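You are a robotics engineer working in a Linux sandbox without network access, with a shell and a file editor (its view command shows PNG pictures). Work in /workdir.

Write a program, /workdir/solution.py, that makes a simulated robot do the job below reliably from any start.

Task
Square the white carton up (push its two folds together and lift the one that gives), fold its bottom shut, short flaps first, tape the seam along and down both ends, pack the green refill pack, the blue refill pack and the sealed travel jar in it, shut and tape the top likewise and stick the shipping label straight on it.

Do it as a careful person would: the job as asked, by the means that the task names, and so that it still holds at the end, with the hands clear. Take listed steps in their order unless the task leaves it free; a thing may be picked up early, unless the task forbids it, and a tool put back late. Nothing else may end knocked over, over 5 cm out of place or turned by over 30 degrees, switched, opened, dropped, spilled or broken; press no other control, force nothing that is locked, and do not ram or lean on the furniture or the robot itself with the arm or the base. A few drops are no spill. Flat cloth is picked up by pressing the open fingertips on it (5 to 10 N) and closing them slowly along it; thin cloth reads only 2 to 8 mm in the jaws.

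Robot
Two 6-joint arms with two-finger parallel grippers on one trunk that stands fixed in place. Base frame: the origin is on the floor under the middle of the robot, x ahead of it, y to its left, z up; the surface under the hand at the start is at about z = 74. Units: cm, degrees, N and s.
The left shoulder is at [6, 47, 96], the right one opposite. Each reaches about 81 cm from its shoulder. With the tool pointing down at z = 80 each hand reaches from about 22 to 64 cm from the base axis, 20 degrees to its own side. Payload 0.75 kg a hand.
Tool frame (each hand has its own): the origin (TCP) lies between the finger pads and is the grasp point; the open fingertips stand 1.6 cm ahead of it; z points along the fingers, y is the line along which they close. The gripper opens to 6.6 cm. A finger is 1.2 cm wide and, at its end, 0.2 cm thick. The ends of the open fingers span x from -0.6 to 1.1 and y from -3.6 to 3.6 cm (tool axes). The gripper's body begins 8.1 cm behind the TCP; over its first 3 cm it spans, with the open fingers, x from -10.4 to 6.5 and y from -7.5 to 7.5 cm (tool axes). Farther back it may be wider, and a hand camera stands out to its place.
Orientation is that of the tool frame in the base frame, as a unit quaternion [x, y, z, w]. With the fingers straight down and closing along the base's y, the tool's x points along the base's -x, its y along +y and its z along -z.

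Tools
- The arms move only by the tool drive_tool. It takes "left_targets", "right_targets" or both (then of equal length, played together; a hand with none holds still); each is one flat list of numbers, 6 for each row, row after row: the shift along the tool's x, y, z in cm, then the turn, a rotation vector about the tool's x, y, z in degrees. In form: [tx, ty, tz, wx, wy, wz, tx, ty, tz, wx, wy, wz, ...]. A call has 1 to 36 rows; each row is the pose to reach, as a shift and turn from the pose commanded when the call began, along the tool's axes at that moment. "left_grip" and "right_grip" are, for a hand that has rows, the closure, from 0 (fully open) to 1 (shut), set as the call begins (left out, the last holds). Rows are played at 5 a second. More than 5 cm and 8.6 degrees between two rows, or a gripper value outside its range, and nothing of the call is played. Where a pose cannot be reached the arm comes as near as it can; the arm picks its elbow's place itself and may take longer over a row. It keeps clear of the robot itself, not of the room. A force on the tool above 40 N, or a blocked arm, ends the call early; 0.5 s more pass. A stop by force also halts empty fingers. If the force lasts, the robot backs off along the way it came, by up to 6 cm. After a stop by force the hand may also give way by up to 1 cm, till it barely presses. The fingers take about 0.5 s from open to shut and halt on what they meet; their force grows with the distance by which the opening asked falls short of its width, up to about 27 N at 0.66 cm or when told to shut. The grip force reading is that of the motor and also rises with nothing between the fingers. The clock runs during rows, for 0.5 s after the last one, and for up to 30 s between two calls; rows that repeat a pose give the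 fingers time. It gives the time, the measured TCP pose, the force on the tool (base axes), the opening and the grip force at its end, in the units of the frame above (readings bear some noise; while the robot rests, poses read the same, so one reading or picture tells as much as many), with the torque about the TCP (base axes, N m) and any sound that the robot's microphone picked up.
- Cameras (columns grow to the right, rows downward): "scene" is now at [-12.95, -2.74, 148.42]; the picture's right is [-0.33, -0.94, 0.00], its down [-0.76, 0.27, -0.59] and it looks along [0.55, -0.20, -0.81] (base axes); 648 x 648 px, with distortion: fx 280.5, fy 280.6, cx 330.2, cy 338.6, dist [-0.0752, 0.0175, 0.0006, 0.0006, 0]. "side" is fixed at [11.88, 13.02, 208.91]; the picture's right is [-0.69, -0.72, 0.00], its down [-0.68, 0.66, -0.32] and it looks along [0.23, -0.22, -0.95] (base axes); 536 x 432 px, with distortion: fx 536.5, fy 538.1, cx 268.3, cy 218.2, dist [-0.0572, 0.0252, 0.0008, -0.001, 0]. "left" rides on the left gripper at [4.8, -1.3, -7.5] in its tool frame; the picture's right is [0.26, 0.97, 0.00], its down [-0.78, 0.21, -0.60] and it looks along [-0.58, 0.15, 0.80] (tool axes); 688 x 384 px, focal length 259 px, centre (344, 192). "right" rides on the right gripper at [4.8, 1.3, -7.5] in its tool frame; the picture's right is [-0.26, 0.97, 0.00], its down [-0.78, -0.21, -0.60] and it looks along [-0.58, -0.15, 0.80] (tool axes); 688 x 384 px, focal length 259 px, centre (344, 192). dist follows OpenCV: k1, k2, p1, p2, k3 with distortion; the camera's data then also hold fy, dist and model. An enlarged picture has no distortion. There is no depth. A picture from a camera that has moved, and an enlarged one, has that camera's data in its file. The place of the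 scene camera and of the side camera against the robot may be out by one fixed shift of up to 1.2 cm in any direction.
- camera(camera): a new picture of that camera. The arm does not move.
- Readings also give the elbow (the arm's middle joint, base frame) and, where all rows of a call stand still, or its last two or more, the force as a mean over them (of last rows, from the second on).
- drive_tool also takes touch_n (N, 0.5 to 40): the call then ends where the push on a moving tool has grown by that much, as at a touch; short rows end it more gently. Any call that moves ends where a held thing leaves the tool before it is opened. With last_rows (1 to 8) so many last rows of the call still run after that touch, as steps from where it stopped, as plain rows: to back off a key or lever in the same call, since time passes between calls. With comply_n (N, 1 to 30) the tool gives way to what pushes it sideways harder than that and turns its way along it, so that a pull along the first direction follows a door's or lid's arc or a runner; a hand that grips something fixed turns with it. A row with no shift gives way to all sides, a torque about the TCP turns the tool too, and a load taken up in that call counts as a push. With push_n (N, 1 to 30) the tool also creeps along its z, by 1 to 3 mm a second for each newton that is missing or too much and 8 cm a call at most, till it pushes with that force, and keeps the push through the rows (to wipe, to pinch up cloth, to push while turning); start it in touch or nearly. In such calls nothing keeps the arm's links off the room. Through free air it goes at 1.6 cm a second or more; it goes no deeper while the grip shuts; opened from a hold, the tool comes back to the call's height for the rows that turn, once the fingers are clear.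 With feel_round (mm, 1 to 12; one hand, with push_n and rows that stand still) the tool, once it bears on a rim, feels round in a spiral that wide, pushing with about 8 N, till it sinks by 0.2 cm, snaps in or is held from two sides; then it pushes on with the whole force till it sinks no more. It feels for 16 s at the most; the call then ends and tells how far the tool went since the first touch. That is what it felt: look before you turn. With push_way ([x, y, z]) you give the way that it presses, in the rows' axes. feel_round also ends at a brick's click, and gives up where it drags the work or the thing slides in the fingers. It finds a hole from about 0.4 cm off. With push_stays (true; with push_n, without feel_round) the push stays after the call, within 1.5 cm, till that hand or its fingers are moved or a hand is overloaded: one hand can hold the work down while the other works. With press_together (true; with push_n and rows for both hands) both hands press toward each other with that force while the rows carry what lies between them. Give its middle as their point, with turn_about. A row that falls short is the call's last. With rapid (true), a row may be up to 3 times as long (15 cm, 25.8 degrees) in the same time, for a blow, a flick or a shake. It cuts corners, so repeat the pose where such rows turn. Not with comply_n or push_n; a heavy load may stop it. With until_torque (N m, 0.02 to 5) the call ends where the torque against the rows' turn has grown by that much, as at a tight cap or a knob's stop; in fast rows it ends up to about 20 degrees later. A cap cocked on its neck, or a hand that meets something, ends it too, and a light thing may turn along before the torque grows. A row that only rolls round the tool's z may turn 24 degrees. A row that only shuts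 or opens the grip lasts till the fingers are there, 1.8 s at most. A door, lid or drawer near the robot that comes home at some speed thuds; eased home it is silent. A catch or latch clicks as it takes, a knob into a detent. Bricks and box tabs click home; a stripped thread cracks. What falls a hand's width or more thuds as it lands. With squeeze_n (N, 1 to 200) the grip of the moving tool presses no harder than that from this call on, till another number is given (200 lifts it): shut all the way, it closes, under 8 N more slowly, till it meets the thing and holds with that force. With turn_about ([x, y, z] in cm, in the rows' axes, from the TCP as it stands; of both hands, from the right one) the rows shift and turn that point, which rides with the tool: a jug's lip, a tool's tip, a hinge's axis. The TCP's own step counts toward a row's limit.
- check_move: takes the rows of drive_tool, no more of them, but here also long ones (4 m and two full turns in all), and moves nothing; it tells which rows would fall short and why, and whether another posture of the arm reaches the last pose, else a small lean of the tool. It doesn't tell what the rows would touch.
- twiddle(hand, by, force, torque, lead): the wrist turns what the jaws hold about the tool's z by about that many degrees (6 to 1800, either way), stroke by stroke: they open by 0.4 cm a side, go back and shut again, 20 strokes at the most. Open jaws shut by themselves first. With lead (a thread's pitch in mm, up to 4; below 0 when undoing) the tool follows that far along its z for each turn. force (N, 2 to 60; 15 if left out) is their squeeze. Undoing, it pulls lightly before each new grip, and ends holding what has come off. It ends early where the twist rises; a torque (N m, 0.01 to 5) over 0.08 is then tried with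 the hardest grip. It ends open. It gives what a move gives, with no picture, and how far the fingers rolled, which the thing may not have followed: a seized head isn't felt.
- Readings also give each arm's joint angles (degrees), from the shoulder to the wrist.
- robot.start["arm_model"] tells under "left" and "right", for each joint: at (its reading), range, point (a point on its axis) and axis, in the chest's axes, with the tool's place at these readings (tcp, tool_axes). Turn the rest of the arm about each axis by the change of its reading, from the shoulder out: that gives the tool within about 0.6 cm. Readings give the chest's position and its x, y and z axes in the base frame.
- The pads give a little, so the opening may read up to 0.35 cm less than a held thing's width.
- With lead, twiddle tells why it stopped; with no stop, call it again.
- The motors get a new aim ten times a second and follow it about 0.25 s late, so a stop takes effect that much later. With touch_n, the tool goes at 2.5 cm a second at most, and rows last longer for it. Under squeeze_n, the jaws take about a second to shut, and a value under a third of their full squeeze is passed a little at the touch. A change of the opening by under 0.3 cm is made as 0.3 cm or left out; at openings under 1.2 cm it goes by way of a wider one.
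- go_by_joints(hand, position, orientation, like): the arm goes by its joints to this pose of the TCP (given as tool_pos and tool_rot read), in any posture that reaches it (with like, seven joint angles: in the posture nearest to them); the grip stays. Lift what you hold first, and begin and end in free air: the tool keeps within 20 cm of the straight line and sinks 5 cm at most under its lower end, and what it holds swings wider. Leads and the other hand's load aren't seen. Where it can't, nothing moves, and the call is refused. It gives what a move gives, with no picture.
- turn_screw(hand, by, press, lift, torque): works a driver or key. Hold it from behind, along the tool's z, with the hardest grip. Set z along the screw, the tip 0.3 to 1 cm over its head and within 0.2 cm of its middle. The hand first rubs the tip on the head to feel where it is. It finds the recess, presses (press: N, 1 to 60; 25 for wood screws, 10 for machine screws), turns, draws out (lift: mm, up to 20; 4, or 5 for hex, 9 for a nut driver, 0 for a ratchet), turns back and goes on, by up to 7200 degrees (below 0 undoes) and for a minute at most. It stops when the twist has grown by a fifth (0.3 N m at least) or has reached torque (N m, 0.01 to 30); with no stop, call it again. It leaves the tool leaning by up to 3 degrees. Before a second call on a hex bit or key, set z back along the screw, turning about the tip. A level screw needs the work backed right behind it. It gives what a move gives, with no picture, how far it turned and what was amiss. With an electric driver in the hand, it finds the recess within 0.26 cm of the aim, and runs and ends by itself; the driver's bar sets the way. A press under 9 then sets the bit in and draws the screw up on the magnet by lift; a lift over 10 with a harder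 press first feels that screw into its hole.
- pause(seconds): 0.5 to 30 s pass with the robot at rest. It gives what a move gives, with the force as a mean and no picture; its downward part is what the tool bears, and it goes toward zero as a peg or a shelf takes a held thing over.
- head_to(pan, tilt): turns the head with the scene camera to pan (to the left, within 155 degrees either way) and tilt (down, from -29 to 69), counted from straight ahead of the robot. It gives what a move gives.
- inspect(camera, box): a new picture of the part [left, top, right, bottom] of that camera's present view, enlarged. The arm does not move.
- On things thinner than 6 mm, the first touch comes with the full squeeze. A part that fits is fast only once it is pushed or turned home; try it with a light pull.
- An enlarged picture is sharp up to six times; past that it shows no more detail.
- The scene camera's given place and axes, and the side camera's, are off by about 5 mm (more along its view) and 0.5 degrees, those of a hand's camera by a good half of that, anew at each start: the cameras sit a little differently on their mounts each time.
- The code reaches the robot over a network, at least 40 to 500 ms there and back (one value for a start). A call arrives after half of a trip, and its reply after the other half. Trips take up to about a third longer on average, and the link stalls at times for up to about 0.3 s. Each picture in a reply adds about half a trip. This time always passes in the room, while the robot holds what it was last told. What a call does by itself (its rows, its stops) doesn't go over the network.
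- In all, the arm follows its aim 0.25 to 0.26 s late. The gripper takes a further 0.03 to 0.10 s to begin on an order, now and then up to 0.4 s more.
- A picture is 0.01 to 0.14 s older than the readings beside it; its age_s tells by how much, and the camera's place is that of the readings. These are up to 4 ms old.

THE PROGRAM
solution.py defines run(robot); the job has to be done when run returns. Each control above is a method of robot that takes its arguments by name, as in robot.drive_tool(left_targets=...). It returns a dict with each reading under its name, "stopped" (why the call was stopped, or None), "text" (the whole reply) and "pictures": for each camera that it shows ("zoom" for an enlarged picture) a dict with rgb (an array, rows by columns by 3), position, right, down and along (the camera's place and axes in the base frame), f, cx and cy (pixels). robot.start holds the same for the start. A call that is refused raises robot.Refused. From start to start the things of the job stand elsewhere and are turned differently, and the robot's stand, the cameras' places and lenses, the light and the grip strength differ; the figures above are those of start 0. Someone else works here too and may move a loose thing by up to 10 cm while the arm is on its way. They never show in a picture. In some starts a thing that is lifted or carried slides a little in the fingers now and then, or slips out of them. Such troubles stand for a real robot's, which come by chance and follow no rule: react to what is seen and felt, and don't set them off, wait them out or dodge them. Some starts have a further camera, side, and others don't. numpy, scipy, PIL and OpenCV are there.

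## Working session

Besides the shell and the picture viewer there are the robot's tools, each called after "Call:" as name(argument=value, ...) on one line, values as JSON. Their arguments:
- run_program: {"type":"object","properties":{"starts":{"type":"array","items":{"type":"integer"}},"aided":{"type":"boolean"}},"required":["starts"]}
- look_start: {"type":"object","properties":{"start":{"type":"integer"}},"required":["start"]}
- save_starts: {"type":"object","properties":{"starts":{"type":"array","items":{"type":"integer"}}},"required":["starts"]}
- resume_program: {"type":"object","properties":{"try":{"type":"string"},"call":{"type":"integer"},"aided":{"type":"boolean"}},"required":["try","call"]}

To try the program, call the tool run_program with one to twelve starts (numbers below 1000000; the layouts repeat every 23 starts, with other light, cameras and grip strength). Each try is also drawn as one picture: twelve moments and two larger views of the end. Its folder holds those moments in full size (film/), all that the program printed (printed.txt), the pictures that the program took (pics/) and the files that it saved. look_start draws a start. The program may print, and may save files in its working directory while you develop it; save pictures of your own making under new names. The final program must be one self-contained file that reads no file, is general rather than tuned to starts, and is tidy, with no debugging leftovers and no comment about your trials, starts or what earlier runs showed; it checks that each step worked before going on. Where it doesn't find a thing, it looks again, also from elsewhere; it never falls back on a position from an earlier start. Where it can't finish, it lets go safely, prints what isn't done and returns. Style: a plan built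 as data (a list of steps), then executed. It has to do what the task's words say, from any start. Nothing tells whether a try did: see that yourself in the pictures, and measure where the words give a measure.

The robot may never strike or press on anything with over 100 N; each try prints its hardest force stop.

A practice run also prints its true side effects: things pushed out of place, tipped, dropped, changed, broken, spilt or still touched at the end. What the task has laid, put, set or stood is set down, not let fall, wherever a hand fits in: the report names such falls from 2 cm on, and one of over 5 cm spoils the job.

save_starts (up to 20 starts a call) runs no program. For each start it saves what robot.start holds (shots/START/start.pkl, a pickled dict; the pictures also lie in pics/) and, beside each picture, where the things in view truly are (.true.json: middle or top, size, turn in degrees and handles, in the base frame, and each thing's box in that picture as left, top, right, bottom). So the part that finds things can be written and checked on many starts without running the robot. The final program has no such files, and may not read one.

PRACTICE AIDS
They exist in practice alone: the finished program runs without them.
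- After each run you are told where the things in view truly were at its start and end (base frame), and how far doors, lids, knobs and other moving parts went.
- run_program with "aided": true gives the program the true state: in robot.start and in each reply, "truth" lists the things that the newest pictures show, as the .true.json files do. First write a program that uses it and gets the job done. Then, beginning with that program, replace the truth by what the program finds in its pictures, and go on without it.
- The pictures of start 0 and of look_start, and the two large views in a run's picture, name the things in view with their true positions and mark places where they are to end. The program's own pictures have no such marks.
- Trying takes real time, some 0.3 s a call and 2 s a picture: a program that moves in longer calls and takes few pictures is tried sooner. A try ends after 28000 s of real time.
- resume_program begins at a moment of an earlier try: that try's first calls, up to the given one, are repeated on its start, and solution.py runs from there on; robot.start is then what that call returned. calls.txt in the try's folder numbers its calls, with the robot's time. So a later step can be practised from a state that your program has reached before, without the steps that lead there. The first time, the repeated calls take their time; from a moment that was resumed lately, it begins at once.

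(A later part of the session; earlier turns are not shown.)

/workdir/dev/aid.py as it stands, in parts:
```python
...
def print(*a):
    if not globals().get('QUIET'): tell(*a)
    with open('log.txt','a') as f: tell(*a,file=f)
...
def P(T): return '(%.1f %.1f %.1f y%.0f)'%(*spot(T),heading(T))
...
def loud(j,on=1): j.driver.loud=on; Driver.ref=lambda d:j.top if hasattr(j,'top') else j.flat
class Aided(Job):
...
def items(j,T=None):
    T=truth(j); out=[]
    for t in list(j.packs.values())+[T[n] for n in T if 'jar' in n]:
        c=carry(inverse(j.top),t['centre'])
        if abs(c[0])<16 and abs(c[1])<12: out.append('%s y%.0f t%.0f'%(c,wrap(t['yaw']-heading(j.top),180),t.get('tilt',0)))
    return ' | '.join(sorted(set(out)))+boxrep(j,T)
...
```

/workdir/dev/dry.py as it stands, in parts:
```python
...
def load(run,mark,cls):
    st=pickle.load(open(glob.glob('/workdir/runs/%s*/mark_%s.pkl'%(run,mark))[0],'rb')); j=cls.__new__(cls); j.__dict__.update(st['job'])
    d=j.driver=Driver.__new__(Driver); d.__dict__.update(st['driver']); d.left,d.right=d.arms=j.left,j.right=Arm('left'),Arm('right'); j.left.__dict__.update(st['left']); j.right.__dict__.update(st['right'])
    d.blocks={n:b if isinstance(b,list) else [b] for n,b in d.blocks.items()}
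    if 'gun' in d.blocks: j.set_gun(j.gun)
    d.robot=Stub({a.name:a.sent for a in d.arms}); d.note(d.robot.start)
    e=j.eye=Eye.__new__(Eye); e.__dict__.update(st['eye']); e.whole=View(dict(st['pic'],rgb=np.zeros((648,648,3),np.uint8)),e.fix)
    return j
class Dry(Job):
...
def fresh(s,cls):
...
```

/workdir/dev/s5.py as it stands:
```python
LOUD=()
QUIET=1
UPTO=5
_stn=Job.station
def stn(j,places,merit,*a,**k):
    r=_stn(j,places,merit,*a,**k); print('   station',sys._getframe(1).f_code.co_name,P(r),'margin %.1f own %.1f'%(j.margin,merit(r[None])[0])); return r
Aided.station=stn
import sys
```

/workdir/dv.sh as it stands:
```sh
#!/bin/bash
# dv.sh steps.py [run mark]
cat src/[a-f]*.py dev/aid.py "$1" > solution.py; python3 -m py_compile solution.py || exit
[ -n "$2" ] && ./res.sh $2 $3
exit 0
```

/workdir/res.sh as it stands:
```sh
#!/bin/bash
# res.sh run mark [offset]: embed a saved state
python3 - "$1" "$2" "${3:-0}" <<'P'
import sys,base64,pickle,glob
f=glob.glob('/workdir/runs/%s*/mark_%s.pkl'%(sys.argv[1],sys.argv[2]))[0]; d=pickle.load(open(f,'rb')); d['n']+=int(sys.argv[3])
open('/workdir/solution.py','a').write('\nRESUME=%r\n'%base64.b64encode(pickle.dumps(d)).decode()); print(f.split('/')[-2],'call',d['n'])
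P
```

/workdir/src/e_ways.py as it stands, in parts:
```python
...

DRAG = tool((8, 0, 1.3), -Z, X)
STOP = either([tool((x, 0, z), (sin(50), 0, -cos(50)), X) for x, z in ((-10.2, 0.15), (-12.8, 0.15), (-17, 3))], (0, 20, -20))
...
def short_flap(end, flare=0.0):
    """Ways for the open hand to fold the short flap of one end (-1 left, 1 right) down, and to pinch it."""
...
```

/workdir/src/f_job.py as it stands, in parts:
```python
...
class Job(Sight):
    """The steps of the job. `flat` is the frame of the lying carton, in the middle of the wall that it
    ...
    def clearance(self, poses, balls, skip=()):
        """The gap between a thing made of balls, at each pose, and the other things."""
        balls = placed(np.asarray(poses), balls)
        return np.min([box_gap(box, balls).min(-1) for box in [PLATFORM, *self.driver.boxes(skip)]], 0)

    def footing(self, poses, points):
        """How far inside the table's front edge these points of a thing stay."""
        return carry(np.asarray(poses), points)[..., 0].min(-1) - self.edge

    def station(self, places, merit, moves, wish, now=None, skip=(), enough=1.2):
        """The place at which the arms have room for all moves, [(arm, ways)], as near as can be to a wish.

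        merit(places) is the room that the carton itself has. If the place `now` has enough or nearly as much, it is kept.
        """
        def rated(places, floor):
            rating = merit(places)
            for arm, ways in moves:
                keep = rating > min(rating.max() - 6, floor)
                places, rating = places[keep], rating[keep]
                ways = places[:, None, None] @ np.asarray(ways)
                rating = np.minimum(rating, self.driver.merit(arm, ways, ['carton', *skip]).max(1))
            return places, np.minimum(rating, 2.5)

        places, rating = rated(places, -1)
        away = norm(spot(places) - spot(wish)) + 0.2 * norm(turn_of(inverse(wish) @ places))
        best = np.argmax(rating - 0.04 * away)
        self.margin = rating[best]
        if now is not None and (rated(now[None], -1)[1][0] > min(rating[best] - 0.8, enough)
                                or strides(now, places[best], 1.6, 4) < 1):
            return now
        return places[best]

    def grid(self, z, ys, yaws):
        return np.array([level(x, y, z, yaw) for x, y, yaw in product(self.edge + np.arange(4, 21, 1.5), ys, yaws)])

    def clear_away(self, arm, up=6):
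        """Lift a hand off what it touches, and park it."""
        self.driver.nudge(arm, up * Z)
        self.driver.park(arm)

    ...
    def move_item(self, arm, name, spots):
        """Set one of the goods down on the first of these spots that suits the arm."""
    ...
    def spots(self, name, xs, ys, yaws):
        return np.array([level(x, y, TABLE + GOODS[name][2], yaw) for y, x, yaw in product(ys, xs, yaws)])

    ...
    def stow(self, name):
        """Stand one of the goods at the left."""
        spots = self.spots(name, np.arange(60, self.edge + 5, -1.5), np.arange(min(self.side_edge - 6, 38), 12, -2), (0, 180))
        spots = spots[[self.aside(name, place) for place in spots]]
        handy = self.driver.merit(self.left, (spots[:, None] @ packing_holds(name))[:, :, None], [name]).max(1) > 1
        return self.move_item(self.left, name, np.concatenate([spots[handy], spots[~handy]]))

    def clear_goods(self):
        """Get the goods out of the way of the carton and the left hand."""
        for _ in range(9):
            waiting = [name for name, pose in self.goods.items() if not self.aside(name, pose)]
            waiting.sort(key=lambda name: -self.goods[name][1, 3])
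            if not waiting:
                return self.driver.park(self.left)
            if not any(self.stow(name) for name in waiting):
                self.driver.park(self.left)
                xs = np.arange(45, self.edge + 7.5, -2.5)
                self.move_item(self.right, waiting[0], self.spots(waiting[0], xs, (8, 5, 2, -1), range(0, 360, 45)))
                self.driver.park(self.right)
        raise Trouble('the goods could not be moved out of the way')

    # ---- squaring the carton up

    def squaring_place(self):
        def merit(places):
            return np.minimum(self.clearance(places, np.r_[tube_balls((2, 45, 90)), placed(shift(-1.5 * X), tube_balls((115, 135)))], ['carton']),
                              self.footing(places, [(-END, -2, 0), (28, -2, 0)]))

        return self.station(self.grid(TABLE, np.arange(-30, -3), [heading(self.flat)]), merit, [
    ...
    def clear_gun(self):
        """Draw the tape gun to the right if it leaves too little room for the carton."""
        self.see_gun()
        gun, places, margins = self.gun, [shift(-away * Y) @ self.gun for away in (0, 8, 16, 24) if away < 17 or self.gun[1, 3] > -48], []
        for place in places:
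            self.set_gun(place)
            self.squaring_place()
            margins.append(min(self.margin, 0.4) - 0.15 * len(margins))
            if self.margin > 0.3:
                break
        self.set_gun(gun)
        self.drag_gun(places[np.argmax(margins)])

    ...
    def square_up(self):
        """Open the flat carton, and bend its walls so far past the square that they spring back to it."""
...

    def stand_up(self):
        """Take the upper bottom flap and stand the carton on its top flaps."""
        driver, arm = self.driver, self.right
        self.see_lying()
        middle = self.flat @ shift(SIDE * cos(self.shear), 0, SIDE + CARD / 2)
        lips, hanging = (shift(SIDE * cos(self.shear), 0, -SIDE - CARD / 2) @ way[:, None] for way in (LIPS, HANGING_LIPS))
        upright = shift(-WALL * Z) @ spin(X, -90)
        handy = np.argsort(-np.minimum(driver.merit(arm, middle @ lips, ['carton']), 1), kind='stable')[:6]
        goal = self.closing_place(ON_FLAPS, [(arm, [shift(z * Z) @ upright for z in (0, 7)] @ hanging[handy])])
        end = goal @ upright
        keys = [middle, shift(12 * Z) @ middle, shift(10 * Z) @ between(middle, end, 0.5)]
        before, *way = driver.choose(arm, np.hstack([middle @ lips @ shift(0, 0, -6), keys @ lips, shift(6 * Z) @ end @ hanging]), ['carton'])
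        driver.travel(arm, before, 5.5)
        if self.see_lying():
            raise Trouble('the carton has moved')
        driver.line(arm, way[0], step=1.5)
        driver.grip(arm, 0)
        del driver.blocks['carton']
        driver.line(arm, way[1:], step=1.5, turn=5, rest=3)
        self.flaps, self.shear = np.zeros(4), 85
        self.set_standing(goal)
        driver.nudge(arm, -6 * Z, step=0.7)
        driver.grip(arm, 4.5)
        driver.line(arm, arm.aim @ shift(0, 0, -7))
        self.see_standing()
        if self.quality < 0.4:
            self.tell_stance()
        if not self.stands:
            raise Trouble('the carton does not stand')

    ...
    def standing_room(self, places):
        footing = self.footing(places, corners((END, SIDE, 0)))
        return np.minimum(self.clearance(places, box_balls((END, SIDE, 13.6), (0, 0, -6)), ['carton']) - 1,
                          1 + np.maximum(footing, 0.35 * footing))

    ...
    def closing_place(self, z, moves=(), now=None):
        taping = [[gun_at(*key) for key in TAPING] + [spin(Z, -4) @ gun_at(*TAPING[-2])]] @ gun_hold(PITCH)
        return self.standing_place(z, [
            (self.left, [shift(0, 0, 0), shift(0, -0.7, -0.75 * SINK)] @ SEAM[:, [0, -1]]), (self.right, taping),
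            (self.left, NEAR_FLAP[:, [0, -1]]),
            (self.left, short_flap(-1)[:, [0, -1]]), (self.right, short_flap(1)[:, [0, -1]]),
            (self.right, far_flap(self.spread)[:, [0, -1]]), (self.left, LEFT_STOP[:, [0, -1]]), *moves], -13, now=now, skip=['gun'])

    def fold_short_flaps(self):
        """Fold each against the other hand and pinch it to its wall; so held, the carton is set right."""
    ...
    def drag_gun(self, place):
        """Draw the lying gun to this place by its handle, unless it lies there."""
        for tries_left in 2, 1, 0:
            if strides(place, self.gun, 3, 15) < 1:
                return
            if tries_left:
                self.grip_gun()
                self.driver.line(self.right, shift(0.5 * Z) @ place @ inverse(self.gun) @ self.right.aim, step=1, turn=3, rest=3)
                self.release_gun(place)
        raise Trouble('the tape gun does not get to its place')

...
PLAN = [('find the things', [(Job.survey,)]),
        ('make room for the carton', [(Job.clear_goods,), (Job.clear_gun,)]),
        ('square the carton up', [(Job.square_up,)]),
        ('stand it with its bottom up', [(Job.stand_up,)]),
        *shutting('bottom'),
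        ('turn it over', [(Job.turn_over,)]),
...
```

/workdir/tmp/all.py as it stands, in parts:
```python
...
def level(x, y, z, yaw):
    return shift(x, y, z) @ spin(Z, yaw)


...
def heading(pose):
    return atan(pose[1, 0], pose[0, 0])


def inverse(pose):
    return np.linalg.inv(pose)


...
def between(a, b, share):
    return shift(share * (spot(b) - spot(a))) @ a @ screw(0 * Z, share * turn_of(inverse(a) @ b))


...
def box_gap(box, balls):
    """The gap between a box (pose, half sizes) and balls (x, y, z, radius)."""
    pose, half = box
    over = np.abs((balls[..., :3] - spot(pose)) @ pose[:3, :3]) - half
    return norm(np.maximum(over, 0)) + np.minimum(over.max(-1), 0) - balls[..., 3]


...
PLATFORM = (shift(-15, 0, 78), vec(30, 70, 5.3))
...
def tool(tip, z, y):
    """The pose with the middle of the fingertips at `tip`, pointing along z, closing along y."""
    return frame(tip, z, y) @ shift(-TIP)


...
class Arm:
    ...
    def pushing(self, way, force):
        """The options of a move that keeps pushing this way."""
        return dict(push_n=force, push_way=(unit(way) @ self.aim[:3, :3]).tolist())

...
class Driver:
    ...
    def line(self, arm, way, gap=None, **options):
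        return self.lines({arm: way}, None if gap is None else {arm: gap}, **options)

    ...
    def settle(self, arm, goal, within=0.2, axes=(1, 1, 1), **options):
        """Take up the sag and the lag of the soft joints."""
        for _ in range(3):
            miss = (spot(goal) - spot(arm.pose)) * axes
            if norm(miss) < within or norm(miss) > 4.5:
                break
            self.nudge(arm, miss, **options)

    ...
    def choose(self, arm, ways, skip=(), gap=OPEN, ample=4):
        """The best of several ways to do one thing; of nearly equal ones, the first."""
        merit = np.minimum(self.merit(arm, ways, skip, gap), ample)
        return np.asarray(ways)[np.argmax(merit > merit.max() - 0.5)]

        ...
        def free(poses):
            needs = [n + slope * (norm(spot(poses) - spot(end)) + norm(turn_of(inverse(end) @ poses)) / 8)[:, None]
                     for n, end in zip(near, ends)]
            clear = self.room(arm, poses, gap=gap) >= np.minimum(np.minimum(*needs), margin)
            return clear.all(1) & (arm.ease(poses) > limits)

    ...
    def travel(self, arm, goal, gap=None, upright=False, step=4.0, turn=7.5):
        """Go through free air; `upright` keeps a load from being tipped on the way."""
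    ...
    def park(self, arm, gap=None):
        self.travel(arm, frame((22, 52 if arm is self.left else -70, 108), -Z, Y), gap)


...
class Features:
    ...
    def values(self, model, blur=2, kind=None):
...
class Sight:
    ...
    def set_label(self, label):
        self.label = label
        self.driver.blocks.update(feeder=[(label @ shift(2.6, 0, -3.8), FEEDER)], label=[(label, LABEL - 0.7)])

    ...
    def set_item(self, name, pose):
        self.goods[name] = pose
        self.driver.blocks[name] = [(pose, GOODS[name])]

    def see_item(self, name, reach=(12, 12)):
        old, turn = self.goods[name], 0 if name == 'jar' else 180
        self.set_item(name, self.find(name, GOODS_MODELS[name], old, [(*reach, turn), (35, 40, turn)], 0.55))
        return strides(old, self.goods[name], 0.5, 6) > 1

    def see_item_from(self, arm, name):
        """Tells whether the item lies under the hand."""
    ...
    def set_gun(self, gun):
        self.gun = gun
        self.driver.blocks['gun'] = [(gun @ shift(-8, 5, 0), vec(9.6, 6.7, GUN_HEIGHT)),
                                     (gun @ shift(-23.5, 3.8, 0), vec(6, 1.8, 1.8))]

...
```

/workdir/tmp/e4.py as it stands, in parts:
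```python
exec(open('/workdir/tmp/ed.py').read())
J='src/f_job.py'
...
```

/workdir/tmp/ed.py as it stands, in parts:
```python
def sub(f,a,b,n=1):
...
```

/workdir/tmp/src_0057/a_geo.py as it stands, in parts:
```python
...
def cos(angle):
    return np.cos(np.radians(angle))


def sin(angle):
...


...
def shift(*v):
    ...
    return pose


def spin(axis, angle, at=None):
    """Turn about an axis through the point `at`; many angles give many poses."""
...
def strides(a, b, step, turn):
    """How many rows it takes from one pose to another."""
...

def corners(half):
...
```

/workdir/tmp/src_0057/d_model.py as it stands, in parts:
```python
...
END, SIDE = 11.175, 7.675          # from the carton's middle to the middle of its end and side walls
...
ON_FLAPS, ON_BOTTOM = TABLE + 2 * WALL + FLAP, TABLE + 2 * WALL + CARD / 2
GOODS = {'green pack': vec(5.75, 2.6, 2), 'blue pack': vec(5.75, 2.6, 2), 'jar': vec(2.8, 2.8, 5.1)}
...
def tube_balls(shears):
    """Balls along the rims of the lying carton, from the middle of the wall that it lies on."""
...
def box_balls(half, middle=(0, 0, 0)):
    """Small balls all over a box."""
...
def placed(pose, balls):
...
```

```bash
cd /workdir; for f in runs/15[458]_start*/log.txt; do awk '/^#4/{p=1} p&&/ top /{n++; if(n==1)a=$0; b=$0} /^#6/{if(p){print substr(a,1,42), "|", substr(b,8,30); exit}}' $f; done | sed 's/ top//g; s/   v[0-9]*//' | head -32
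cat > tmp/e1.py <<'E'
exec(open('/workdir/tmp/ed.py').read())
f='/workdir/src/f_job.py'
sub(f,'''            return np.minimum(self.clearance(places, np.r_[tube_balls((2, 45, 90)), placed(shift(-1.5 * X), tube_balls((115, 135)))], ['carton']),
                              self.footing(places, [(-END, -2, 0), (28, -2, 0)]))
''','''            swept = np.r_[tube_balls((2, 45, 90)), placed(shift(-1.5 * X), tube_balls((115, 135)))]
            return np.minimum(1.5 * self.clearance(places, swept, ['carton']) - 0.6,
                              self.footing(places, [(-END, -2, 0), (28, -2, 0)]))
''')
sub(f,'''        goal = self.closing_place(ON_FLAPS, [(arm, [shift(z * Z) @ upright for z in (0, 7)] @ hanging[handy])])
''','''        goal = self.landing_place([(arm, [shift(z * Z) @ upright for z in (0, 7)] @ hanging[handy])])
''')
sub(f,'''    def stand_up(self):
''','''    def landing_place(self, moves):
        """Where the carton can be closed or, if it has no room to swing there, where its short flaps can be folded."""
        def merit(places):
            swinging = box_balls((END + 2.5, SIDE + 2, 13.6), (0, 2, -6))
            return np.minimum(self.standing_room(places), self.clearance(places, swinging, ['carton']) - 0.5)

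        wish = self.closing_place(ON_FLAPS, moves)
        if merit(wish[None])[0] > min(self.margin - 0.3, 0.5):
            return wish
        return self.station(self.grid(ON_FLAPS, np.arange(-25, 0, 1.5), range(-110, -69, 5)), merit,
                            [(arm, short_flap(-arm.side)[:, [0, -1]]) for arm in self.driver.arms] + moves, wish)

    def stand_up(self):
''')
sub(f,'''    def clear_goods(self):
''','''    def draw_out(self, name):
        """Press on a pack that lies too close to something to be gripped, and draw it to where it lies free."""
        driver, start, half = self.driver, self.goods[name], GOODS[name]
        paths = np.array([[shift(reach * cos(a), reach * sin(a), 0) @ start for reach in (0, 2, 5, 8)] for a in range(0, 360, 30)])
        room = self.clearance(paths, box_balls(half), [name])
        rating = np.minimum(room, 5).sum(1) - 0.2 * paths[:, -1, 0, 3]
        path = paths[np.argmax(rating + 5 * np.minimum(self.footing(paths[:, -1], corners(half)), 0)), [0, -1]]
        ways = np.array([path @ touch for touch in on_pack(half[2])])
        arm = max(driver.arms, key=lambda arm: min(driver.merit(arm, ways, [name], 0).max(), 1))
        way = driver.choose(arm, ways, [name], 0, ample=2)
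        driver.travel(arm, shift(4 * Z) @ way[0], 0)
        if not self.see_item_from(arm, name) or strides(self.goods[name], start, 2, 20) < 1:
            driver.line(arm, way[0], step=0.8)
            driver.line(arm, way, step=0.8, **arm.pushing(-Z, 5))
            self.set_item(name, path[-1])
        self.clear_away(arm)
        self.see_item(name)

    def clear_goods(self):
''')
sub(f,'''            if not any(self.stow(name) for name in waiting):
                self.driver.park(self.left)
                xs = np.arange(45, self.edge + 7.5, -2.5)
                self.move_item(self.right, waiting[0], self.spots(waiting[0], xs, (8, 5, 2, -1), range(0, 360, 45)))
                self.driver.park(self.right)
''','''            if not any(self.stow(name) for name in waiting):
                self.driver.park(self.left)
                xs = np.arange(45, self.edge + 7.5, -2.5)
                if not any(self.move_item(self.right, name, self.spots(name, xs, (8, 5, 2, -1), range(0, 360, 45)))
                           for name in waiting):
                    self.draw_out(max(waiting, key=lambda name: name != 'jar'))
                self.driver.park(self.right)
''')
f='/workdir/src/e_ways.py'
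sub(f,'''DRAG = tool(''','''def on_pack(height):
    """The shut fingertips on top of one of the goods, in its own axes; the hand leans any way."""
    return np.array([spin(Z, turn) @ tool((0, 0, height), (sin(lean), 0, -cos(lean)), across)
                     for lean, turn, across in product((15, 35, 50), range(0, 360, 30), (Y, -Y))])


DRAG = tool(''')
E
python3 tmp/e1.py; grep -n "FEEDER\b\|^LABEL \|^GOODS \|^GOODS=\|^GOODS =" src/d_model.py src/a_geo.py | head; cat tmp/t5.py | cut -c1-200; cat dry.sh; grep -n "def box_balls" -A10 src/*.py
```

```text
 (30.1 -12.1 93.7 y-87) sh 80 [  | (29.4 -12.9 93.7 y-89) sh 
 (31.4 -13.3 93.7 y-90) sh 86 [  | (31.8 -12.8 93.7 y-89) sh 
 (30.6 -12.9 93.7 y-89) sh 86 [  | (30.8 -12.8 93.7 y-90) sh 
 (33.7 -11.8 93.7 y-88) sh 78 [  | (33.9 -12.6 93.7 y-91) sh 
 (34.4 -12.8 93.7 y-90) sh 85 [  | (35.0 -12.9 93.7 y-90) sh 
 (35.3 -12.8 93.7 y-88) sh 85 [  | (35.1 -12.8 93.7 y-90) sh 
 (30.1 -12.9 93.7 y-90) sh 80 [  | (31.3 -12.6 93.7 y-89) sh 
 (29.6 -13.3 93.7 y-90) sh 87 [  | (30.3 -12.7 93.7 y-89) sh 
 (29.0 -11.6 93.7 y-91) sh 85 [  | (29.4 -12.8 93.7 y-89) sh 
 (35.5 -13.8 93.7 y-90) sh 79 [  | (36.0 -14.0 93.7 y-93) sh 
 (34.0 -12.6 93.7 y-87) sh 80 [  | (34.3 -12.7 93.7 y-91) sh 
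 (30.3 -12.9 93.7 y-88) sh 84 [  | (30.3 -13.0 93.7 y-90) sh 
 (29.4 -12.4 93.7 y-87) sh 86 [  | (30.4 -12.7 93.7 y-89) sh 
 (32.3 -13.3 93.7 y-90) sh 85 [  | (33.2 -12.9 93.7 y-90) sh 
 (30.3 -12.2 93.7 y-88) sh 84 [  | (30.1 -12.8 93.7 y-89) sh 
 (30.0 -11.0 93.7 y-89) sh 84 [  | (30.8 -12.6 93.7 y-89) sh 
 (30.8 -12.6 93.7 y-86) sh 78 [  | (30.2 -12.5 93.7 y-88) sh 
 (29.1 -12.9 93.7 y-89) sh 85 [  | (29.9 -12.9 93.7 y-90) sh 
 (28.9 -13.4 93.7 y-93) sh 86 [  | (29.6 -12.9 93.7 y-88) sh 
 (32.4 -13.0 93.7 y-89) sh 85 [  | (33.3 -12.7 93.7 y-90) sh 
 (33.3 -12.0 93.7 y-89) sh 84 [  | (33.6 -12.6 93.7 y-90) sh 
 (30.5 -12.4 93.7 y-86) sh 79 [  | (30.0 -12.9 93.7 y-89) sh 
 (30.2 -12.3 93.7 y-87) sh 81 [  | (30.0 -12.7 93.7 y-89) sh 
 (32.2 -13.5 93.7 y-89) sh 86 [  | (32.8 -12.8 93.7 y-90) sh 
 (33.8 -11.4 93.7 y-88) sh 78 [  | (33.8 -12.9 93.7 y-90) sh 
 (29.4 -13.2 93.7 y-88) sh 83 [  | (30.1 -12.6 93.7 y-89) sh 
 (30.0 -12.9 93.7 y-90) sh 86 [- | (31.0 -13.0 93.7 y-88) sh 
 (32.7 -12.9 93.7 y-89) sh 85 [  | (33.6 -12.6 93.7 y-90) sh 
 (29.6 -13.1 93.7 y-90) sh 85 [  | (30.1 -12.7 93.7 y-89) sh 
 (32.4 -12.8 93.7 y-89) sh 85 [  | (33.1 -12.7 93.7 y-90) sh 
src/d_model.py:6:GOODS = {'green pack': vec(5.75, 2.6, 2), 'blue pack': vec(5.75, 2.6, 2), 'jar': vec(2.8, 2.8, 5.1)}
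src/d_model.py:7:FEEDER, LABEL = vec(6, 6, 3.7), vec(5.7, 3.8, 0)
exec(open('/workdir/tmp/t2.py').read())
import os
def names(d,skip): return ['plat','front','trunk','shR','shL']+[n for n,bs in d.blocks.items() if n not in skip for b in bs]+['table']
_st=Job.station
def station(j,places,merit,moves,wish,now=None,skip=(),enough=1.2):
    r=_st(j,places,merit,moves,wish,now,skip,enough); out=[]; d=j.driver
    m=merit(r[None])[0]
    if m<1: out.append('own %.1f'%m)
    for k,(arm,ways) in enumerate(moves):
        w=r@np.asarray(ways); ms=d.merit(arm,w,['carton',*skip]); b=w[np.argmax(ms)]
        if ms.max()<1:
            g=d.room(arm,b,['carton',*skip],OPEN,True).min(0); e=arm.ease(b)
            out.append('%d%s:'%(k,arm.name[0])+','.join(['%s%.1f'%(n[:5],x) for n,x in zip(names(d,['carton',*skip]),g) if x<1]+(['ease%.1f@%d r%.0f'%(e.min(),e.argmin(),norm(arm.wrist(b[e.argmin()]))
    c=sys._getframe(1).f_code.co_name; c=sys._getframe(2).f_code.co_name if c=='standing_place' else c
    j.notes=getattr(j,'notes',{}); j.notes[c[:5]+("%d"%r[2,3])]="%s %s"%(P(r)," ".join(out)) if out or (c[:5]=="closi" and r[2,3]<90) else ""
    return r
Dry.station=station
def _cg(j):
    Job.clear_gun(j); j.moved="gun%.0f"%(j.gun[1,3]-j.gun_home[1,3])
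Dry.clear_gun=_cg
def _rw(j,goal):
    ways,h=Job.rolling_ways(j,goal); w=ways[j.right]; tops=[between(j.top,shift(0,0,ON_FLAPS-ON_BOTTOM)@goal,share) for share in (0,0,0,0.3,0.7,1,1,1)]; o=[]
    for lift in (6,h-.4):
      for way in (1,-1):
        axes=tops@rolling(way,lift); swept=[between(a,b,share) for a,b in zip(axes[2:5],axes[3:6]) for share in np.linspace(0,1,7)]
        o.append('%.1f/%.1f'%(j.clearance(swept,box_balls((END,SIDE,9.8),(0,0,-0.8)),['carton']).min(),min(j.driver.merit(a,axes@end_press(-a.side),['carton'],4).max() for a in j.driver.arms)))
    j.moved+=' roll%.0f %s'%(h,' '.join(o)); return ways,h
Dry.rolling_ways=_rw
STEPS=[(a[0].__name__,*a[1:]) for t,acts in PLAN[1:] for a in acts]
for s in [s for s in eval(os.environ.get('S','range(23)'))][int(sys.argv[1])::2]:
    j=fresh(s,Dry); err=''; j.home=j.gun
    for name,*a in STEPS:
        try: getattr(j,name)(*a)
        except Trouble as e:
            err=' !!%s%s: %s %s'%(name,a,e,[f.lineno for f in traceback.extract_tb(e.__traceback__)[1:]]); pickle.dump({k:v for k,v in j.__dict__.items() if k not in('eye',)},open('/workdir/tmp/fail%d
    print("%2d e%.0f lab(%.0f %.0f)"%(s,j.edge,*spot(j.label)[:2]),getattr(j,"moved",""),'; '.join(k+' '+v for k,v in getattr(j,'notes',{}).items() if v),err,flush=True)
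#!/bin/bash
export OMP_NUM_THREADS=1 OPENBLAS_NUM_THREADS=1; python3 ${1:-tmp/t.py} 0 > tmp/o0 2>&1 & python3 ${1:-tmp/t.py} 1 > tmp/o1 2>&1; wait
if grep -q Traceback tmp/o0 tmp/o1; then grep -A30 Traceback tmp/o0 tmp/o1 -h | grep -v '\^\^' | tail -12 | cut -c1-200; fi; cat tmp/o0 tmp/o1 | grep '^ \?[0-9]' | sort -n | cut -c1-${2:-200}
src/d_model.py:22:def box_balls(half, middle=(0, 0, 0)):
src/d_model.py-23-    """Small balls all over a box."""
src/d_model.py-24-    grid = product(*[np.linspace(-h, h, 2 + int(h / 2.5)) for h in half])
src/d_model.py-25-    return np.array([(*(np.array(point) + middle), 0.3) for point in grid])
src/d_model.py-26-
src/d_model.py-27-
src/d_model.py-28-def placed(pose, balls):
src/d_model.py-29-    points = carry(pose, balls[:, :3])
src/d_model.py-30-    return np.concatenate([points, np.broadcast_to(balls[:, 3:], points.shape[:-1] + (1,))], -1)
src/d_model.py-31-
src/d_model.py-32-Traceback (most recent call last):
  File "/workdir/tmp/e1.py", line 3, in <module>
    sub(f,'''            return np.minimum(self.clearance(places, np.r_[tube_balls((2, 45, 90)), placed(shift(-1.5 * X), tube_balls((115, 135)))], ['carton']),
    ~~~^^^^^^^^^^^^^^^^^^^^^^^^^^^^^^^^^^^^^^^^^^^^^^^^^^^^^^^^^^^^^^^^^^^^^^^^^^^^^^^^^^^^^^^^^^^^^^^^^^^^^^^^^^^^^^^^^^^^^^^^^^^^^^^^^^^^^^^^^^^^^^^^^^^^^^^^
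                                  self.footing(places, [(-END, -2, 0), (28, -2, 0)]))
                                  ^^^^^^^^^^^^^^^^^^^^^^^^^^^^^^^^^^^^^^^^^^^^^^^^^^^
    ...<2 lines>...
                                  self.footing(places, [(-END, -2, 0), (28, -2, 0)]))
                                  ^^^^^^^^^^^^^^^^^^^^^^^^^^^^^^^^^^^^^^^^^^^^^^^^^^^
    ''')
    ^^^^
  File "<string>", line 2, in sub
FileNotFoundError: [Errno 2] No such file or directory: '/workdir//workdir/src/f_job.py'
```

```bash
cd /workdir; python3 - <<'E'
s=open('tmp/e1.py').read().replace("'/workdir/src/","'src/")
s=s.replace('''        if not self.see_item_from(arm, name) or strides(self.goods[name], start, 2, 20) < 1:
            driver.line(arm, way[0], step=0.8)
            driver.line(arm, way, step=0.8, **arm.pushing(-Z, 5))
            self.set_item(name, path[-1])
''','''        driver.line(arm, way[0], step=0.8)
        driver.line(arm, way, step=0.8, **arm.pushing(-Z, 5))
        self.set_item(name, path[-1])
''').replace('''                           for name in waiting):
                    self.draw_out(max(waiting, key=lambda name: name != 'jar'))
''','''                           for name in waiting) and waiting != ['jar']:
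                    self.draw_out(next(name for name in waiting if name != 'jar'))
''')
s+='''
f='src/f_job.py'
sub(f,"""            if attempt % 2 == 0 and driver.merit(arm, ways, [name, 'carton']).max() < 0.3 and self.stow(name):
                continue
""","""            merit = driver.merit(arm, ways, [name, 'carton']).max()
            if attempt % 2 == 0 and merit < 0.3 and self.stow(name):
                continue
            if attempt % 2 == 0 and merit < -1 and name != 'jar':
                self.draw_out(name)
                continue
""")
'''
open('tmp/e1.py','w').write(s)
E
python3 tmp/e1.py && cat > tmp/t.py <<'E'
exec(open('/workdir/tmp/t2.py').read())
_st=Job.station
def stn(j,places,merit,*a,**k):
    t=time.process_time(); r=_st(j,places,merit,*a,**k); print('   ',sys._getframe(1).f_code.co_name,P(r),'margin %.1f own %.1f cpu %.1f'%(j.margin,merit(r[None])[0],time.process_time()-t)); return r
Dry.station=stn
def do(j,name):
    print('draw',name,P(j.goods[name])); Job.draw_out(j,name); print(' ->',P(j.goods[name]))
Dry.draw_out=do
if sys.argv[1]=='0':
    j=load('154_start1186',1,Dry); j.set_item('blue pack',level(56.4,-4.6,76,88)); j.set_label(level(63.6,-5.2,81.5,heading(j.label))); j.clear_goods(); print([P(g) for g in j.goods.values()])
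    j=load('164_start1262',4,Dry); j.stand_up(); j.fold_short_flaps()
else:
    j=load('164_start1260',2,Dry); j.clear_gun(); print(P(j.gun)); j.square_up(); j.stand_up()
    j=load('164_start1260',3,Dry); print(P(j.gun)); j.squaring_place()
E
./dry.sh >/dev/null; cat tmp/o0 tmp/o1 | cut -c1-200
```

```text
draw blue pack (56.4 -4.6 76.0 y88)
 -> (48.4 -4.6 76.0 y88)
['(48.0 28.4 76.0 y0)', '(60.0 16.4 76.0 y180)', '(60.0 28.4 79.1 y0)']
    standing_place (29.6 -13.0 93.7 y-90) margin 0.8 own 0.8 cpu 1.9
    landing_place (31.1 -22.0 93.7 y-90) margin 1.1 own 1.1 cpu 1.3
    standing_place (29.6 -13.0 93.7 y-90) margin 0.8 own 0.8 cpu 1.3
    squaring_place (32.8 -8.5 74.0 y-80) margin -2.4 own -2.4 cpu 0.7
    squaring_place (32.8 -8.5 74.0 y-80) margin -1.2 own -1.3 cpu 0.7
    squaring_place (32.8 -8.5 74.0 y-80) margin -0.5 own -1.3 cpu 0.5
    squaring_place (38.4 -18.0 74.0 y-80) margin 0.6 own 0.9 cpu 0.4
(51.5 -66.0 76.9 y25)
    squaring_place (38.4 -18.0 74.0 y-80) margin 0.6 own 0.9 cpu 0.4
    squaring_place (38.4 -18.0 74.0 y-80) margin 0.6 own 0.9 cpu 0.3
    standing_place (30.9 -13.0 93.7 y-90) margin 1.2 own 1.8 cpu 1.4
(51.4 -64.0 76.9 y25)
    squaring_place (32.8 -8.5 74.0 y-80) margin -0.5 own -1.3 cpu 0.3
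```

```bash
cd /workdir; cat > tmp/e2.py <<'E'
exec(open('/workdir/tmp/ed.py').read())
f='src/f_job.py'
sub(f,'''        if now is not None and (rated(now[None], -1)[1][0] > min(rating[best] - 0.8, enough)
                                or strides(now, places[best], 1.6, 4) < 1):
            return now
        return places[best]
''','''        if now is not None:
            room, best_room = merit(np.array([now, places[best]]))
            will_do = rated(now[None], -1)[1][0] > min(rating[best] - 0.8, enough) and room > min(best_room - 0.5, 0)
            if will_do or strides(now, places[best], 1.6, 4) < 1:
                return now
        return places[best]
''')
sub(f,'''        gun, places, margins = self.gun, [shift(-away * Y) @ self.gun for away in (0, 8, 16, 24) if away < 17 or self.gun[1, 3] > -48], []
        for place in places:
            self.set_gun(place)
''','''        gun, margins = self.gun, []
        places = [shift(-away * Y) @ gun for away in (0, 9, 17, 24, 29) if away < 18 or gun[1, 3] - away > -72]
        for place in places:
            self.set_gun(between(gun, place, 0.94))
''')
sub(f,'''                self.driver.line(self.right, shift(0.5 * Z) @ place @ inverse(self.gun) @ self.right.aim, step=1, turn=3, rest=3)
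''','''                move = shift(0.5 * Z) @ place @ inverse(self.gun)
                goal = move @ self.right.pose
                self.driver.line(self.right, move @ self.right.aim, step=1, turn=3, rest=3)
                self.driver.settle(self.right, goal, 1, X + Y)
''')
E
python3 tmp/e2.py && sed -i 's/^    j=load(.154_start1186.*$//' tmp/t.py && ./dry.sh >/dev/null; cat tmp/o1 | cut -c1-200
cat > tmp/t6.py <<'E'
exec(open('/workdir/tmp/t5.py').read().replace("for t,acts in PLAN[1:] for","for t,acts in PLAN[1:5] for"))
E
time ./dry.sh tmp/t6.py 260
```

```text
    squaring_place (32.8 -8.5 74.0 y-80) margin -2.4 own -2.4 cpu 0.7
    squaring_place (32.8 -8.5 74.0 y-80) margin -1.2 own -1.3 cpu 0.7
    squaring_place (32.8 -8.5 74.0 y-80) margin -0.5 own -1.3 cpu 0.5
    squaring_place (36.9 -18.0 74.0 y-80) margin -0.1 own 1.1 cpu 0.4
    squaring_place (39.9 -18.0 74.0 y-80) margin 0.7 own 0.7 cpu 0.4
(51.5 -71.0 76.9 y25)
    squaring_place (39.9 -18.0 74.0 y-80) margin 0.7 own 0.7 cpu 0.3
    squaring_place (39.9 -18.0 74.0 y-80) margin 0.7 own 0.7 cpu 0.5
    standing_place (30.9 -13.0 93.7 y-90) margin 1.2 own 1.8 cpu 2.0
(51.4 -64.0 76.9 y25)
    squaring_place (32.8 -8.5 74.0 y-80) margin -0.5 own -1.3 cpu 0.5
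 0 e26 lab(55 3) gun0 squar74 (38.5 -17.0 74.0 y-80) 4r:plat0.7,front1.0; closi93 (34.0 -13.0 93.7 y-90) 0l:ease0.8@0 r58 1r:ease0.8@0 r58 
 1 e25 lab(55 9) gun0 squar74 (36.9 -14.0 74.0 y-90) own 0.4 4r:plat0.7; closi93 (33.9 -13.0 93.7 y-90) 0l:ease0.8@0 r58 1r:ease0.8@0 r58 
 2 e22 lab(50 9) gun-9 squar74 (41.0 -19.0 74.0 y-90) 0l:label0.9 4r:plat0.7 
 3 e22 lab(52 11) gun0 squar74 (36.5 -9.0 74.0 y-62) own -0.9 1r:gun-0.1 
 4 e22 lab(47 14) gun0 squar74 (41.8 -15.2 74.0 y-83) 0l:label0.3,ease0.9@0 r47 1r:gun0.6 
 5 e22 lab(58 10) gun0  
 6 e25 lab(53 3) gun0 squar74 (39.2 -25.0 74.0 y-92) 0l:label0.8 4r:plat0.7,front0.7,shR0.6; closi93 (33.2 -13.0 93.7 y-90) 0l:ease0.9@0 r58 
 7 e22 lab(47 9) gun-17 squar74 (39.5 -26.0 74.0 y-96) 0l:ease1.0@0 r57 4r:plat0.7,front0.8 
 8 e22 lab(47 15) gun0 squar74 (39.0 -17.0 74.0 y-83) 0l:feede0.8 1r:gun0.5 4r:plat0.7 
 9 e22 lab(53 6) gun-9 squar74 (42.5 -25.0 74.0 y-88) 0l:feede0.7,label0.7,ease0.6@1 r54 4r:plat0.7 
10 e22 lab(43 11) gun-17 squar74 (39.5 -22.0 74.0 y-75) 1r:gun0.8 4r:shR0.8 
11 e25 lab(55 11) gun-17 squar74 (38.4 -26.0 74.0 y-58) own 0.9 0l:ease0.7@1 r52; closi93 (33.9 -13.0 93.7 y-90) 0l:ease0.8@0 r58 1r:ease0.8@0 r58 
12 e22 lab(50 14) gun-9  
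13 e30 lab(63 -5) gun0 closi93 (35.3 -13.0 93.7 y-90) own 0.2 0l:ease0.5@0 r58 1r:ease0.3@0 r59 5r:ease0.6@0 r58 
14 e22 lab(56 14) gun0  
15 e22 lab(57 2) gun0  
16 e25 lab(58 15) gun0 closi93 (33.8 -13.0 93.7 y-90) 0l:ease0.8@0 r58 1r:ease0.9@0 r58 
17 e30 lab(60 8) gun0 closi93 (35.3 -13.0 93.7 y-90) own 0.2 0l:ease0.5@0 r58 1r:ease0.3@0 r59 5r:ease0.6@0 r58 
18 e23 lab(47 12) gun-29 squar74 (40.1 -18.0 74.0 y-80) own 0.9 0l:label0.8 4r:plat0.7 
19 e22 lab(49 -3) gun-9 squar74 (42.5 -27.0 74.0 y-88) own -0.5 0l:feede-0.0,label-0.5,ease0.3@2 r51 4r:plat0.7 
20 e23 lab(42 -0) gun-17 squar74 (40.1 -29.0 74.0 y-76) own 0.6 0l:ease-0.1@2 r51; closi93 (29.6 -13.0 93.7 y-90) own 0.7 
21 e30 lab(56 0) gun0 closi93 (35.3 -13.0 93.7 y-90) own 0.2 0l:ease0.5@0 r58 1r:ease0.3@0 r59 5r:ease0.6@0 r58 
22 e25 lab(54 15) gun0 squar74 (35.4 -11.0 74.0 y-85) own 1.0 4r:plat0.7,front0.7; closi93 (33.9 -13.0 93.7 y-90) 0l:ease0.8@0 r58 1r:ease0.8@0 r58 
real	1m54.817s
user	3m28.805s
sys	0m2.563s
```

```bash
cd /workdir; cat > tmp/t.py <<'E'
exec(open('/workdir/tmp/t2.py').read())
_st=Job.station
def stn(j,places,merit,moves,wish,now=None,*a,**k):
    r=_st(j,places,merit,moves,wish,now,*a,**k); b=_st(j,places,merit,moves,wish,None,*a,**k)
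    sw=np.r_[tube_balls((2, 45, 90)), placed(shift(-1.5 * X), tube_balls((115, 135)))]
    def g(p): return {n:round(float(box_gap(x,placed(p,sw)).min()),1) for n,x in [('plat',PLATFORM)]+[(n,x) for n,xs in j.driver.blocks.items() if n!='carton' for x in xs[:1]] if box_gap(x,placed(p,sw)).min()<2}
    print('   gun %.0f'%j.gun[1,3],P(r),g(r),'best',P(b),'margin %.1f'%j.margin,g(b), [round(float(j.driver.merit(a,b@np.asarray(w),['carton']).max()),1) for a,w in moves]); return r
Dry.station=stn
j=fresh([3,19][int(sys.argv[1])],Dry); j.clear_goods(); print(P(j.flat),P(j.gun)); j.clear_gun(); j.squaring_place()
E
./dry.sh >/dev/null; cat tmp/o0 tmp/o1 | cut -c1-220
```

```text
(35.8 -19.7 74.0 y-62) (57.8 -54.2 76.9 y18)
   gun -54 (36.5 -9.0 74.0 y-62) {'plat': -0.2, 'leaflet': 0.4} best (36.5 -9.0 74.0 y-62) margin -0.9 {'plat': -0.2, 'leaflet': 0.4} [3.4, -0.1, 7.0, 7.9, 3.6]
   gun -63 (36.5 -18.0 74.0 y-62) {'plat': -0.2, 'leaflet': 0.4} best (36.5 -18.0 74.0 y-62) margin -0.9 {'plat': -0.2, 'leaflet': 0.4} [2.7, -0.6, 7.0, 8.8, 3.6]
   gun -70 (35.8 -19.7 74.0 y-62) {'plat': -0.9, 'leaflet': 1.0} best (36.5 -20.0 74.0 y-62) margin -0.9 {'plat': -0.2, 'leaflet': 0.4} [2.3, 4.4, 7.0, 8.5, 3.6]
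   gun -54 (36.5 -9.0 74.0 y-62) {'plat': -0.2, 'leaflet': 0.4} best (36.5 -9.0 74.0 y-62) margin -0.9 {'plat': -0.2, 'leaflet': 0.4} [3.4, -0.1, 7.0, 7.9, 3.6]
(41.1 -24.4 74.0 y-88) (59.1 -72.5 76.9 y-10)
   gun -72 (36.5 -26.0 74.0 y-88) {'feeder': -0.2, 'label': 0.7} best (36.5 -26.0 74.0 y-88) margin -0.9 {'feeder': -0.2, 'label': 0.7} [-0.8, -0.3, 7.0, 6.6, -0.9]
   gun -81 (42.5 -27.0 74.0 y-88) {'feeder': 0.1, 'label': 0.8} best (42.5 -27.0 74.0 y-88) margin -0.5 {'feeder': 0.1, 'label': 0.8} [-0.5, 1.3, 9.7, 8.2, 0.7]
   gun -88 (42.5 -27.0 74.0 y-88) {'feeder': 0.1, 'label': 0.8} best (42.5 -27.0 74.0 y-88) margin -0.5 {'feeder': 0.1, 'label': 0.8} [-0.5, 8.3, 9.7, 8.2, 0.7]
   gun -81 (42.5 -27.0 74.0 y-88) {'feeder': 0.1, 'label': 0.8} best (42.5 -27.0 74.0 y-88) margin -0.5 {'feeder': 0.1, 'label': 0.8} [-0.5, 1.8, 9.7, 8.2, 0.7]
```

```bash
cd /workdir; cat >> dev/s5.py <<'E'
LOUD=('clear_goods',)
_run=run
def run(robot):
    global UPTO,LOUD
    far=[t for t in robot.start['truth'] if t['name']=='shipping label' and t['centre'][0]>60]
    UPTO,LOUD=(2,()) if far else (6,())
    _run(robot)
def _do(j,name):
    print('DRAW',name,P(j.goods[name])); j.flat0=j.flat; loud(j); Job.draw_out(j,name); loud(j,0); print(' ->',P(j.goods[name]))
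Aided.draw_out=_do
E
./dv.sh dev/s5.py
```

```text
(no output)
```

Call:
run_program(starts=[1255,1262], aided=true)

```text
start 1255: the program ran to its end; ended at 324 s after 158 calls; force stops 0; side effects: none; picture: runs/165_start1255/film.png
truly, at the start (base frame, cm): white carton middle [46.9, -30.2, 74.2], turned -77.0 degrees; refill pack middle [35.0, -9.2, 76.0], turned -98.0 degrees; white carton inside top [41.5, -31.4, 81.8], turned -77.0 degrees; refill pack middle [47.3, -4.1, 76.0], turned 80.0 degrees; sealed travel jar middle [50.5, 15.8, 79.1], turned -137.0 degrees; shipping label middle [63.4, -5.2, 81.5], turned -91.0 degrees; white carton left bottom flap middle [36.8, -28.9, 74.8], turned to 0.0 degrees (shut 90.0, open 0.0); white carton front bottom flap middle [37.2, -32.4, 74.2], turned to 0.0 degrees (shut 90.0, open 0.0); white carton back bottom flap middle [40.6, -47.0, 75.1], turned to 0.0 degrees (shut 90.0, open 0.0); white carton left wall middle [46.1, -26.7, 74.8], turned to 2.0 degrees (shut 90.0, open 0.0); white carton back wall middle [50.2, -44.8, 75.1], turned to 178.0 degrees (shut 90.0, open 0.0); white carton left top flap middle [55.3, -24.6, 74.8], turned to 0.0 degrees (shut 90.0, open 0.0); white carton front top flap middle [56.5, -27.9, 74.2], turned to 0.0 degrees (shut 90.0, open 0.0); white carton back top flap middle [59.9, -42.5, 75.1], turned to 0.0 degrees (shut 90.0, open 0.0); label feeder middle [66.0, -5.2, 77.7], turned -91.0 degrees; blue tape gun middle [51.6, -62.4, 76.9], turned 12.0 degrees
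truly, at the end (base frame, cm): white carton middle [46.9, -30.2, 74.2], turned -77.0 degrees; refill pack middle [56.7, 18.7, 76.0], turned -1.0 degrees; white carton inside top [41.5, -31.4, 81.8], turned -77.0 degrees; refill pack middle [37.3, 28.5, 76.0], turned 2.0 degrees; sealed travel jar middle [56.4, 27.0, 79.1], turned -139.0 degrees; shipping label middle [63.4, -5.2, 81.5], turned -91.0 degrees; white carton back bottom flap middle [40.6, -47.0, 75.1], turned to 0.0 degrees (shut 90.0, open 0.0)
truly, parts that move: white carton left bottom flap turns from 90 (shut) to 0 (open) degrees: 0 at the start, 0 to 0 on the way, 0 at the end; white carton front bottom flap turns from 90 (shut) to 0 (open) degrees: 0 at the start, 0 to 0 on the way, 0 at the end; white carton back bottom flap turns from 90 (shut) to 0 (open) degrees: 0 at the start, 0 to 0 on the way, 0 at the end; white carton left wall turns from 90 (shut) to 0 (open) degrees: 2 at the start, 2 to 2 on the way, 2 at the end; white carton back wall turns from 90 (shut) to 0 (open) degrees: 178 at the start, 178 to 178 on the way, 178 at the end; white carton left top flap turns from 90 (shut) to 0 (open) degrees: 0 at the start, 0 to 0 on the way, 0 at the end; white carton front top flap turns from 90 (shut) to 0 (open) degrees: 0 at the start, 0 to 0 on the way, 0 at the end; white carton back top flap turns from 90 (shut) to 0 (open) degrees: 0 at the start, 0 to 0 on the way, 0 at the end
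end 158 The carton is packed, taped and labelled.

start 1262: the program ran to its end; ended at 485 s after 199 calls; force stops 0; side effects: none; picture: runs/165_start1262/film.png
truly, at the start (base frame, cm): white carton middle [34.3, -27.7, 74.2], turned -76.0 degrees; refill pack middle [25.2, 10.7, 76.0], turned -135.0 degrees; white carton inside top [29.0, -29.0, 81.8], turned -76.0 degrees; refill pack middle [27.7, -3.8, 76.0], turned -168.0 degrees; sealed travel jar middle [37.9, 23.2, 79.1], turned -118.0 degrees; shipping label middle [42.4, -0.1, 81.5], turned -73.0 degrees; white carton back top flap middle [47.5, -39.9, 75.1], turned to 0.0 degrees (shut 90.0, open 0.0); white carton back wall middle [37.9, -42.3, 75.1], turned to 178.0 degrees (shut 90.0, open 0.0); white carton front top flap middle [43.9, -25.3, 74.2], turned to 0.0 degrees (shut 90.0, open 0.0); white carton left top flap middle [42.7, -22.0, 74.8], turned to 0.0 degrees (shut 90.0, open 0.0); white carton back bottom flap middle [28.3, -44.6, 75.1], turned to 0.0 degrees (shut 90.0, open 0.0); white carton left wall middle [33.5, -24.3, 74.8], turned to 2.0 degrees (shut 90.0, open 0.0); label feeder middle [44.9, 0.6, 77.7], turned -73.0 degrees; white carton front bottom flap middle [24.7, -30.1, 74.2], turned to 0.0 degrees (shut 90.0, open 0.0); white carton left bottom flap middle [24.3, -26.6, 74.8], turned to 0.0 degrees (shut 90.0, open 0.0); blue tape gun middle [44.3, -61.6, 76.9], turned -10.0 degrees
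truly, at the end (base frame, cm): white carton middle [21.8, -12.5, 87.6], turned -90.0 degrees; refill pack middle [47.3, 33.7, 76.0], turned 0.0 degrees; white carton inside top [29.4, -12.5, 93.1], turned -90.0 degrees; refill pack middle [32.3, 33.7, 76.0], turned 0.0 degrees; sealed travel jar middle [59.4, 32.9, 79.1], turned -121.0 degrees; shipping label middle [42.4, -0.1, 81.5], turned -73.0 degrees; white carton left bottom flap middle [29.3, -5.2, 91.8], turned to 113.7 degrees (shut 90.0, open 0.0); white carton front bottom flap middle [21.8, -12.5, 97.5], turned to 0.2 degrees (shut 90.0, open 0.0); white carton right bottom flap middle [29.6, -20.6, 91.8], turned to 113.6 degrees (shut 90.0, open 0.0); white carton left wall middle [29.4, -1.7, 87.6], turned to 87.2 degrees (shut 90.0, open 0.0); white carton back bottom flap middle [37.2, -13.2, 97.5], turned to -1.2 degrees (shut 90.0, open 0.0); white carton right wall middle [29.5, -24.1, 87.6], turned to 87.2 degrees (shut 90.0, open 0.0); white carton back wall middle [37.1, -13.2, 87.6], turned to 92.8 degrees (shut 90.0, open 0.0); white carton left top flap middle [29.4, -1.7, 78.2], turned to 0.0 degrees (shut 90.0, open 0.0); white carton right top flap middle [29.5, -24.1, 78.2], turned to -0.0 degrees (shut 90.0, open 0.0); white carton front top flap middle [21.9, -12.5, 77.8], turned to 1.4 degrees (shut 90.0, open 0.0)
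truly, parts that move: white carton back top flap turns from 90 (shut) to 0 (open) degrees: 0 at the start, 0 to 0 on the way, 0 at the end; white carton back wall turns from 90 (shut) to 0 (open) degrees: 178 at the start, 45 to 178 on the way, 92.8 at the end; white carton front top flap turns from 90 (shut) to 0 (open) degrees: 0 at the start, -0.2 to 1.5 on the way, 1.4 at the end; white carton left top flap turns from 90 (shut) to 0 (open) degrees: 0 at the start, 0 to 0 on the way, 0 at the end; white carton back bottom flap turns from 90 (shut) to 0 (open) degrees: 0 at the start, -2.9 to 0 on the way, -1.2 at the end; white carton left wall turns from 90 (shut) to 0 (open) degrees: 2 at the start, 2 to 135 on the way, 87.2 at the end; white carton front bottom flap turns from 90 (shut) to 0 (open) degrees: 0 at the start, 0 to 0.2 on the way, 0.2 at the end; white carton left bottom flap turns from 90 (shut) to 0 (open) degrees: 0 at the start, 0 to 170 on the way, 113.7 at the end
end 199 The carton is packed, taped and labelled.
```

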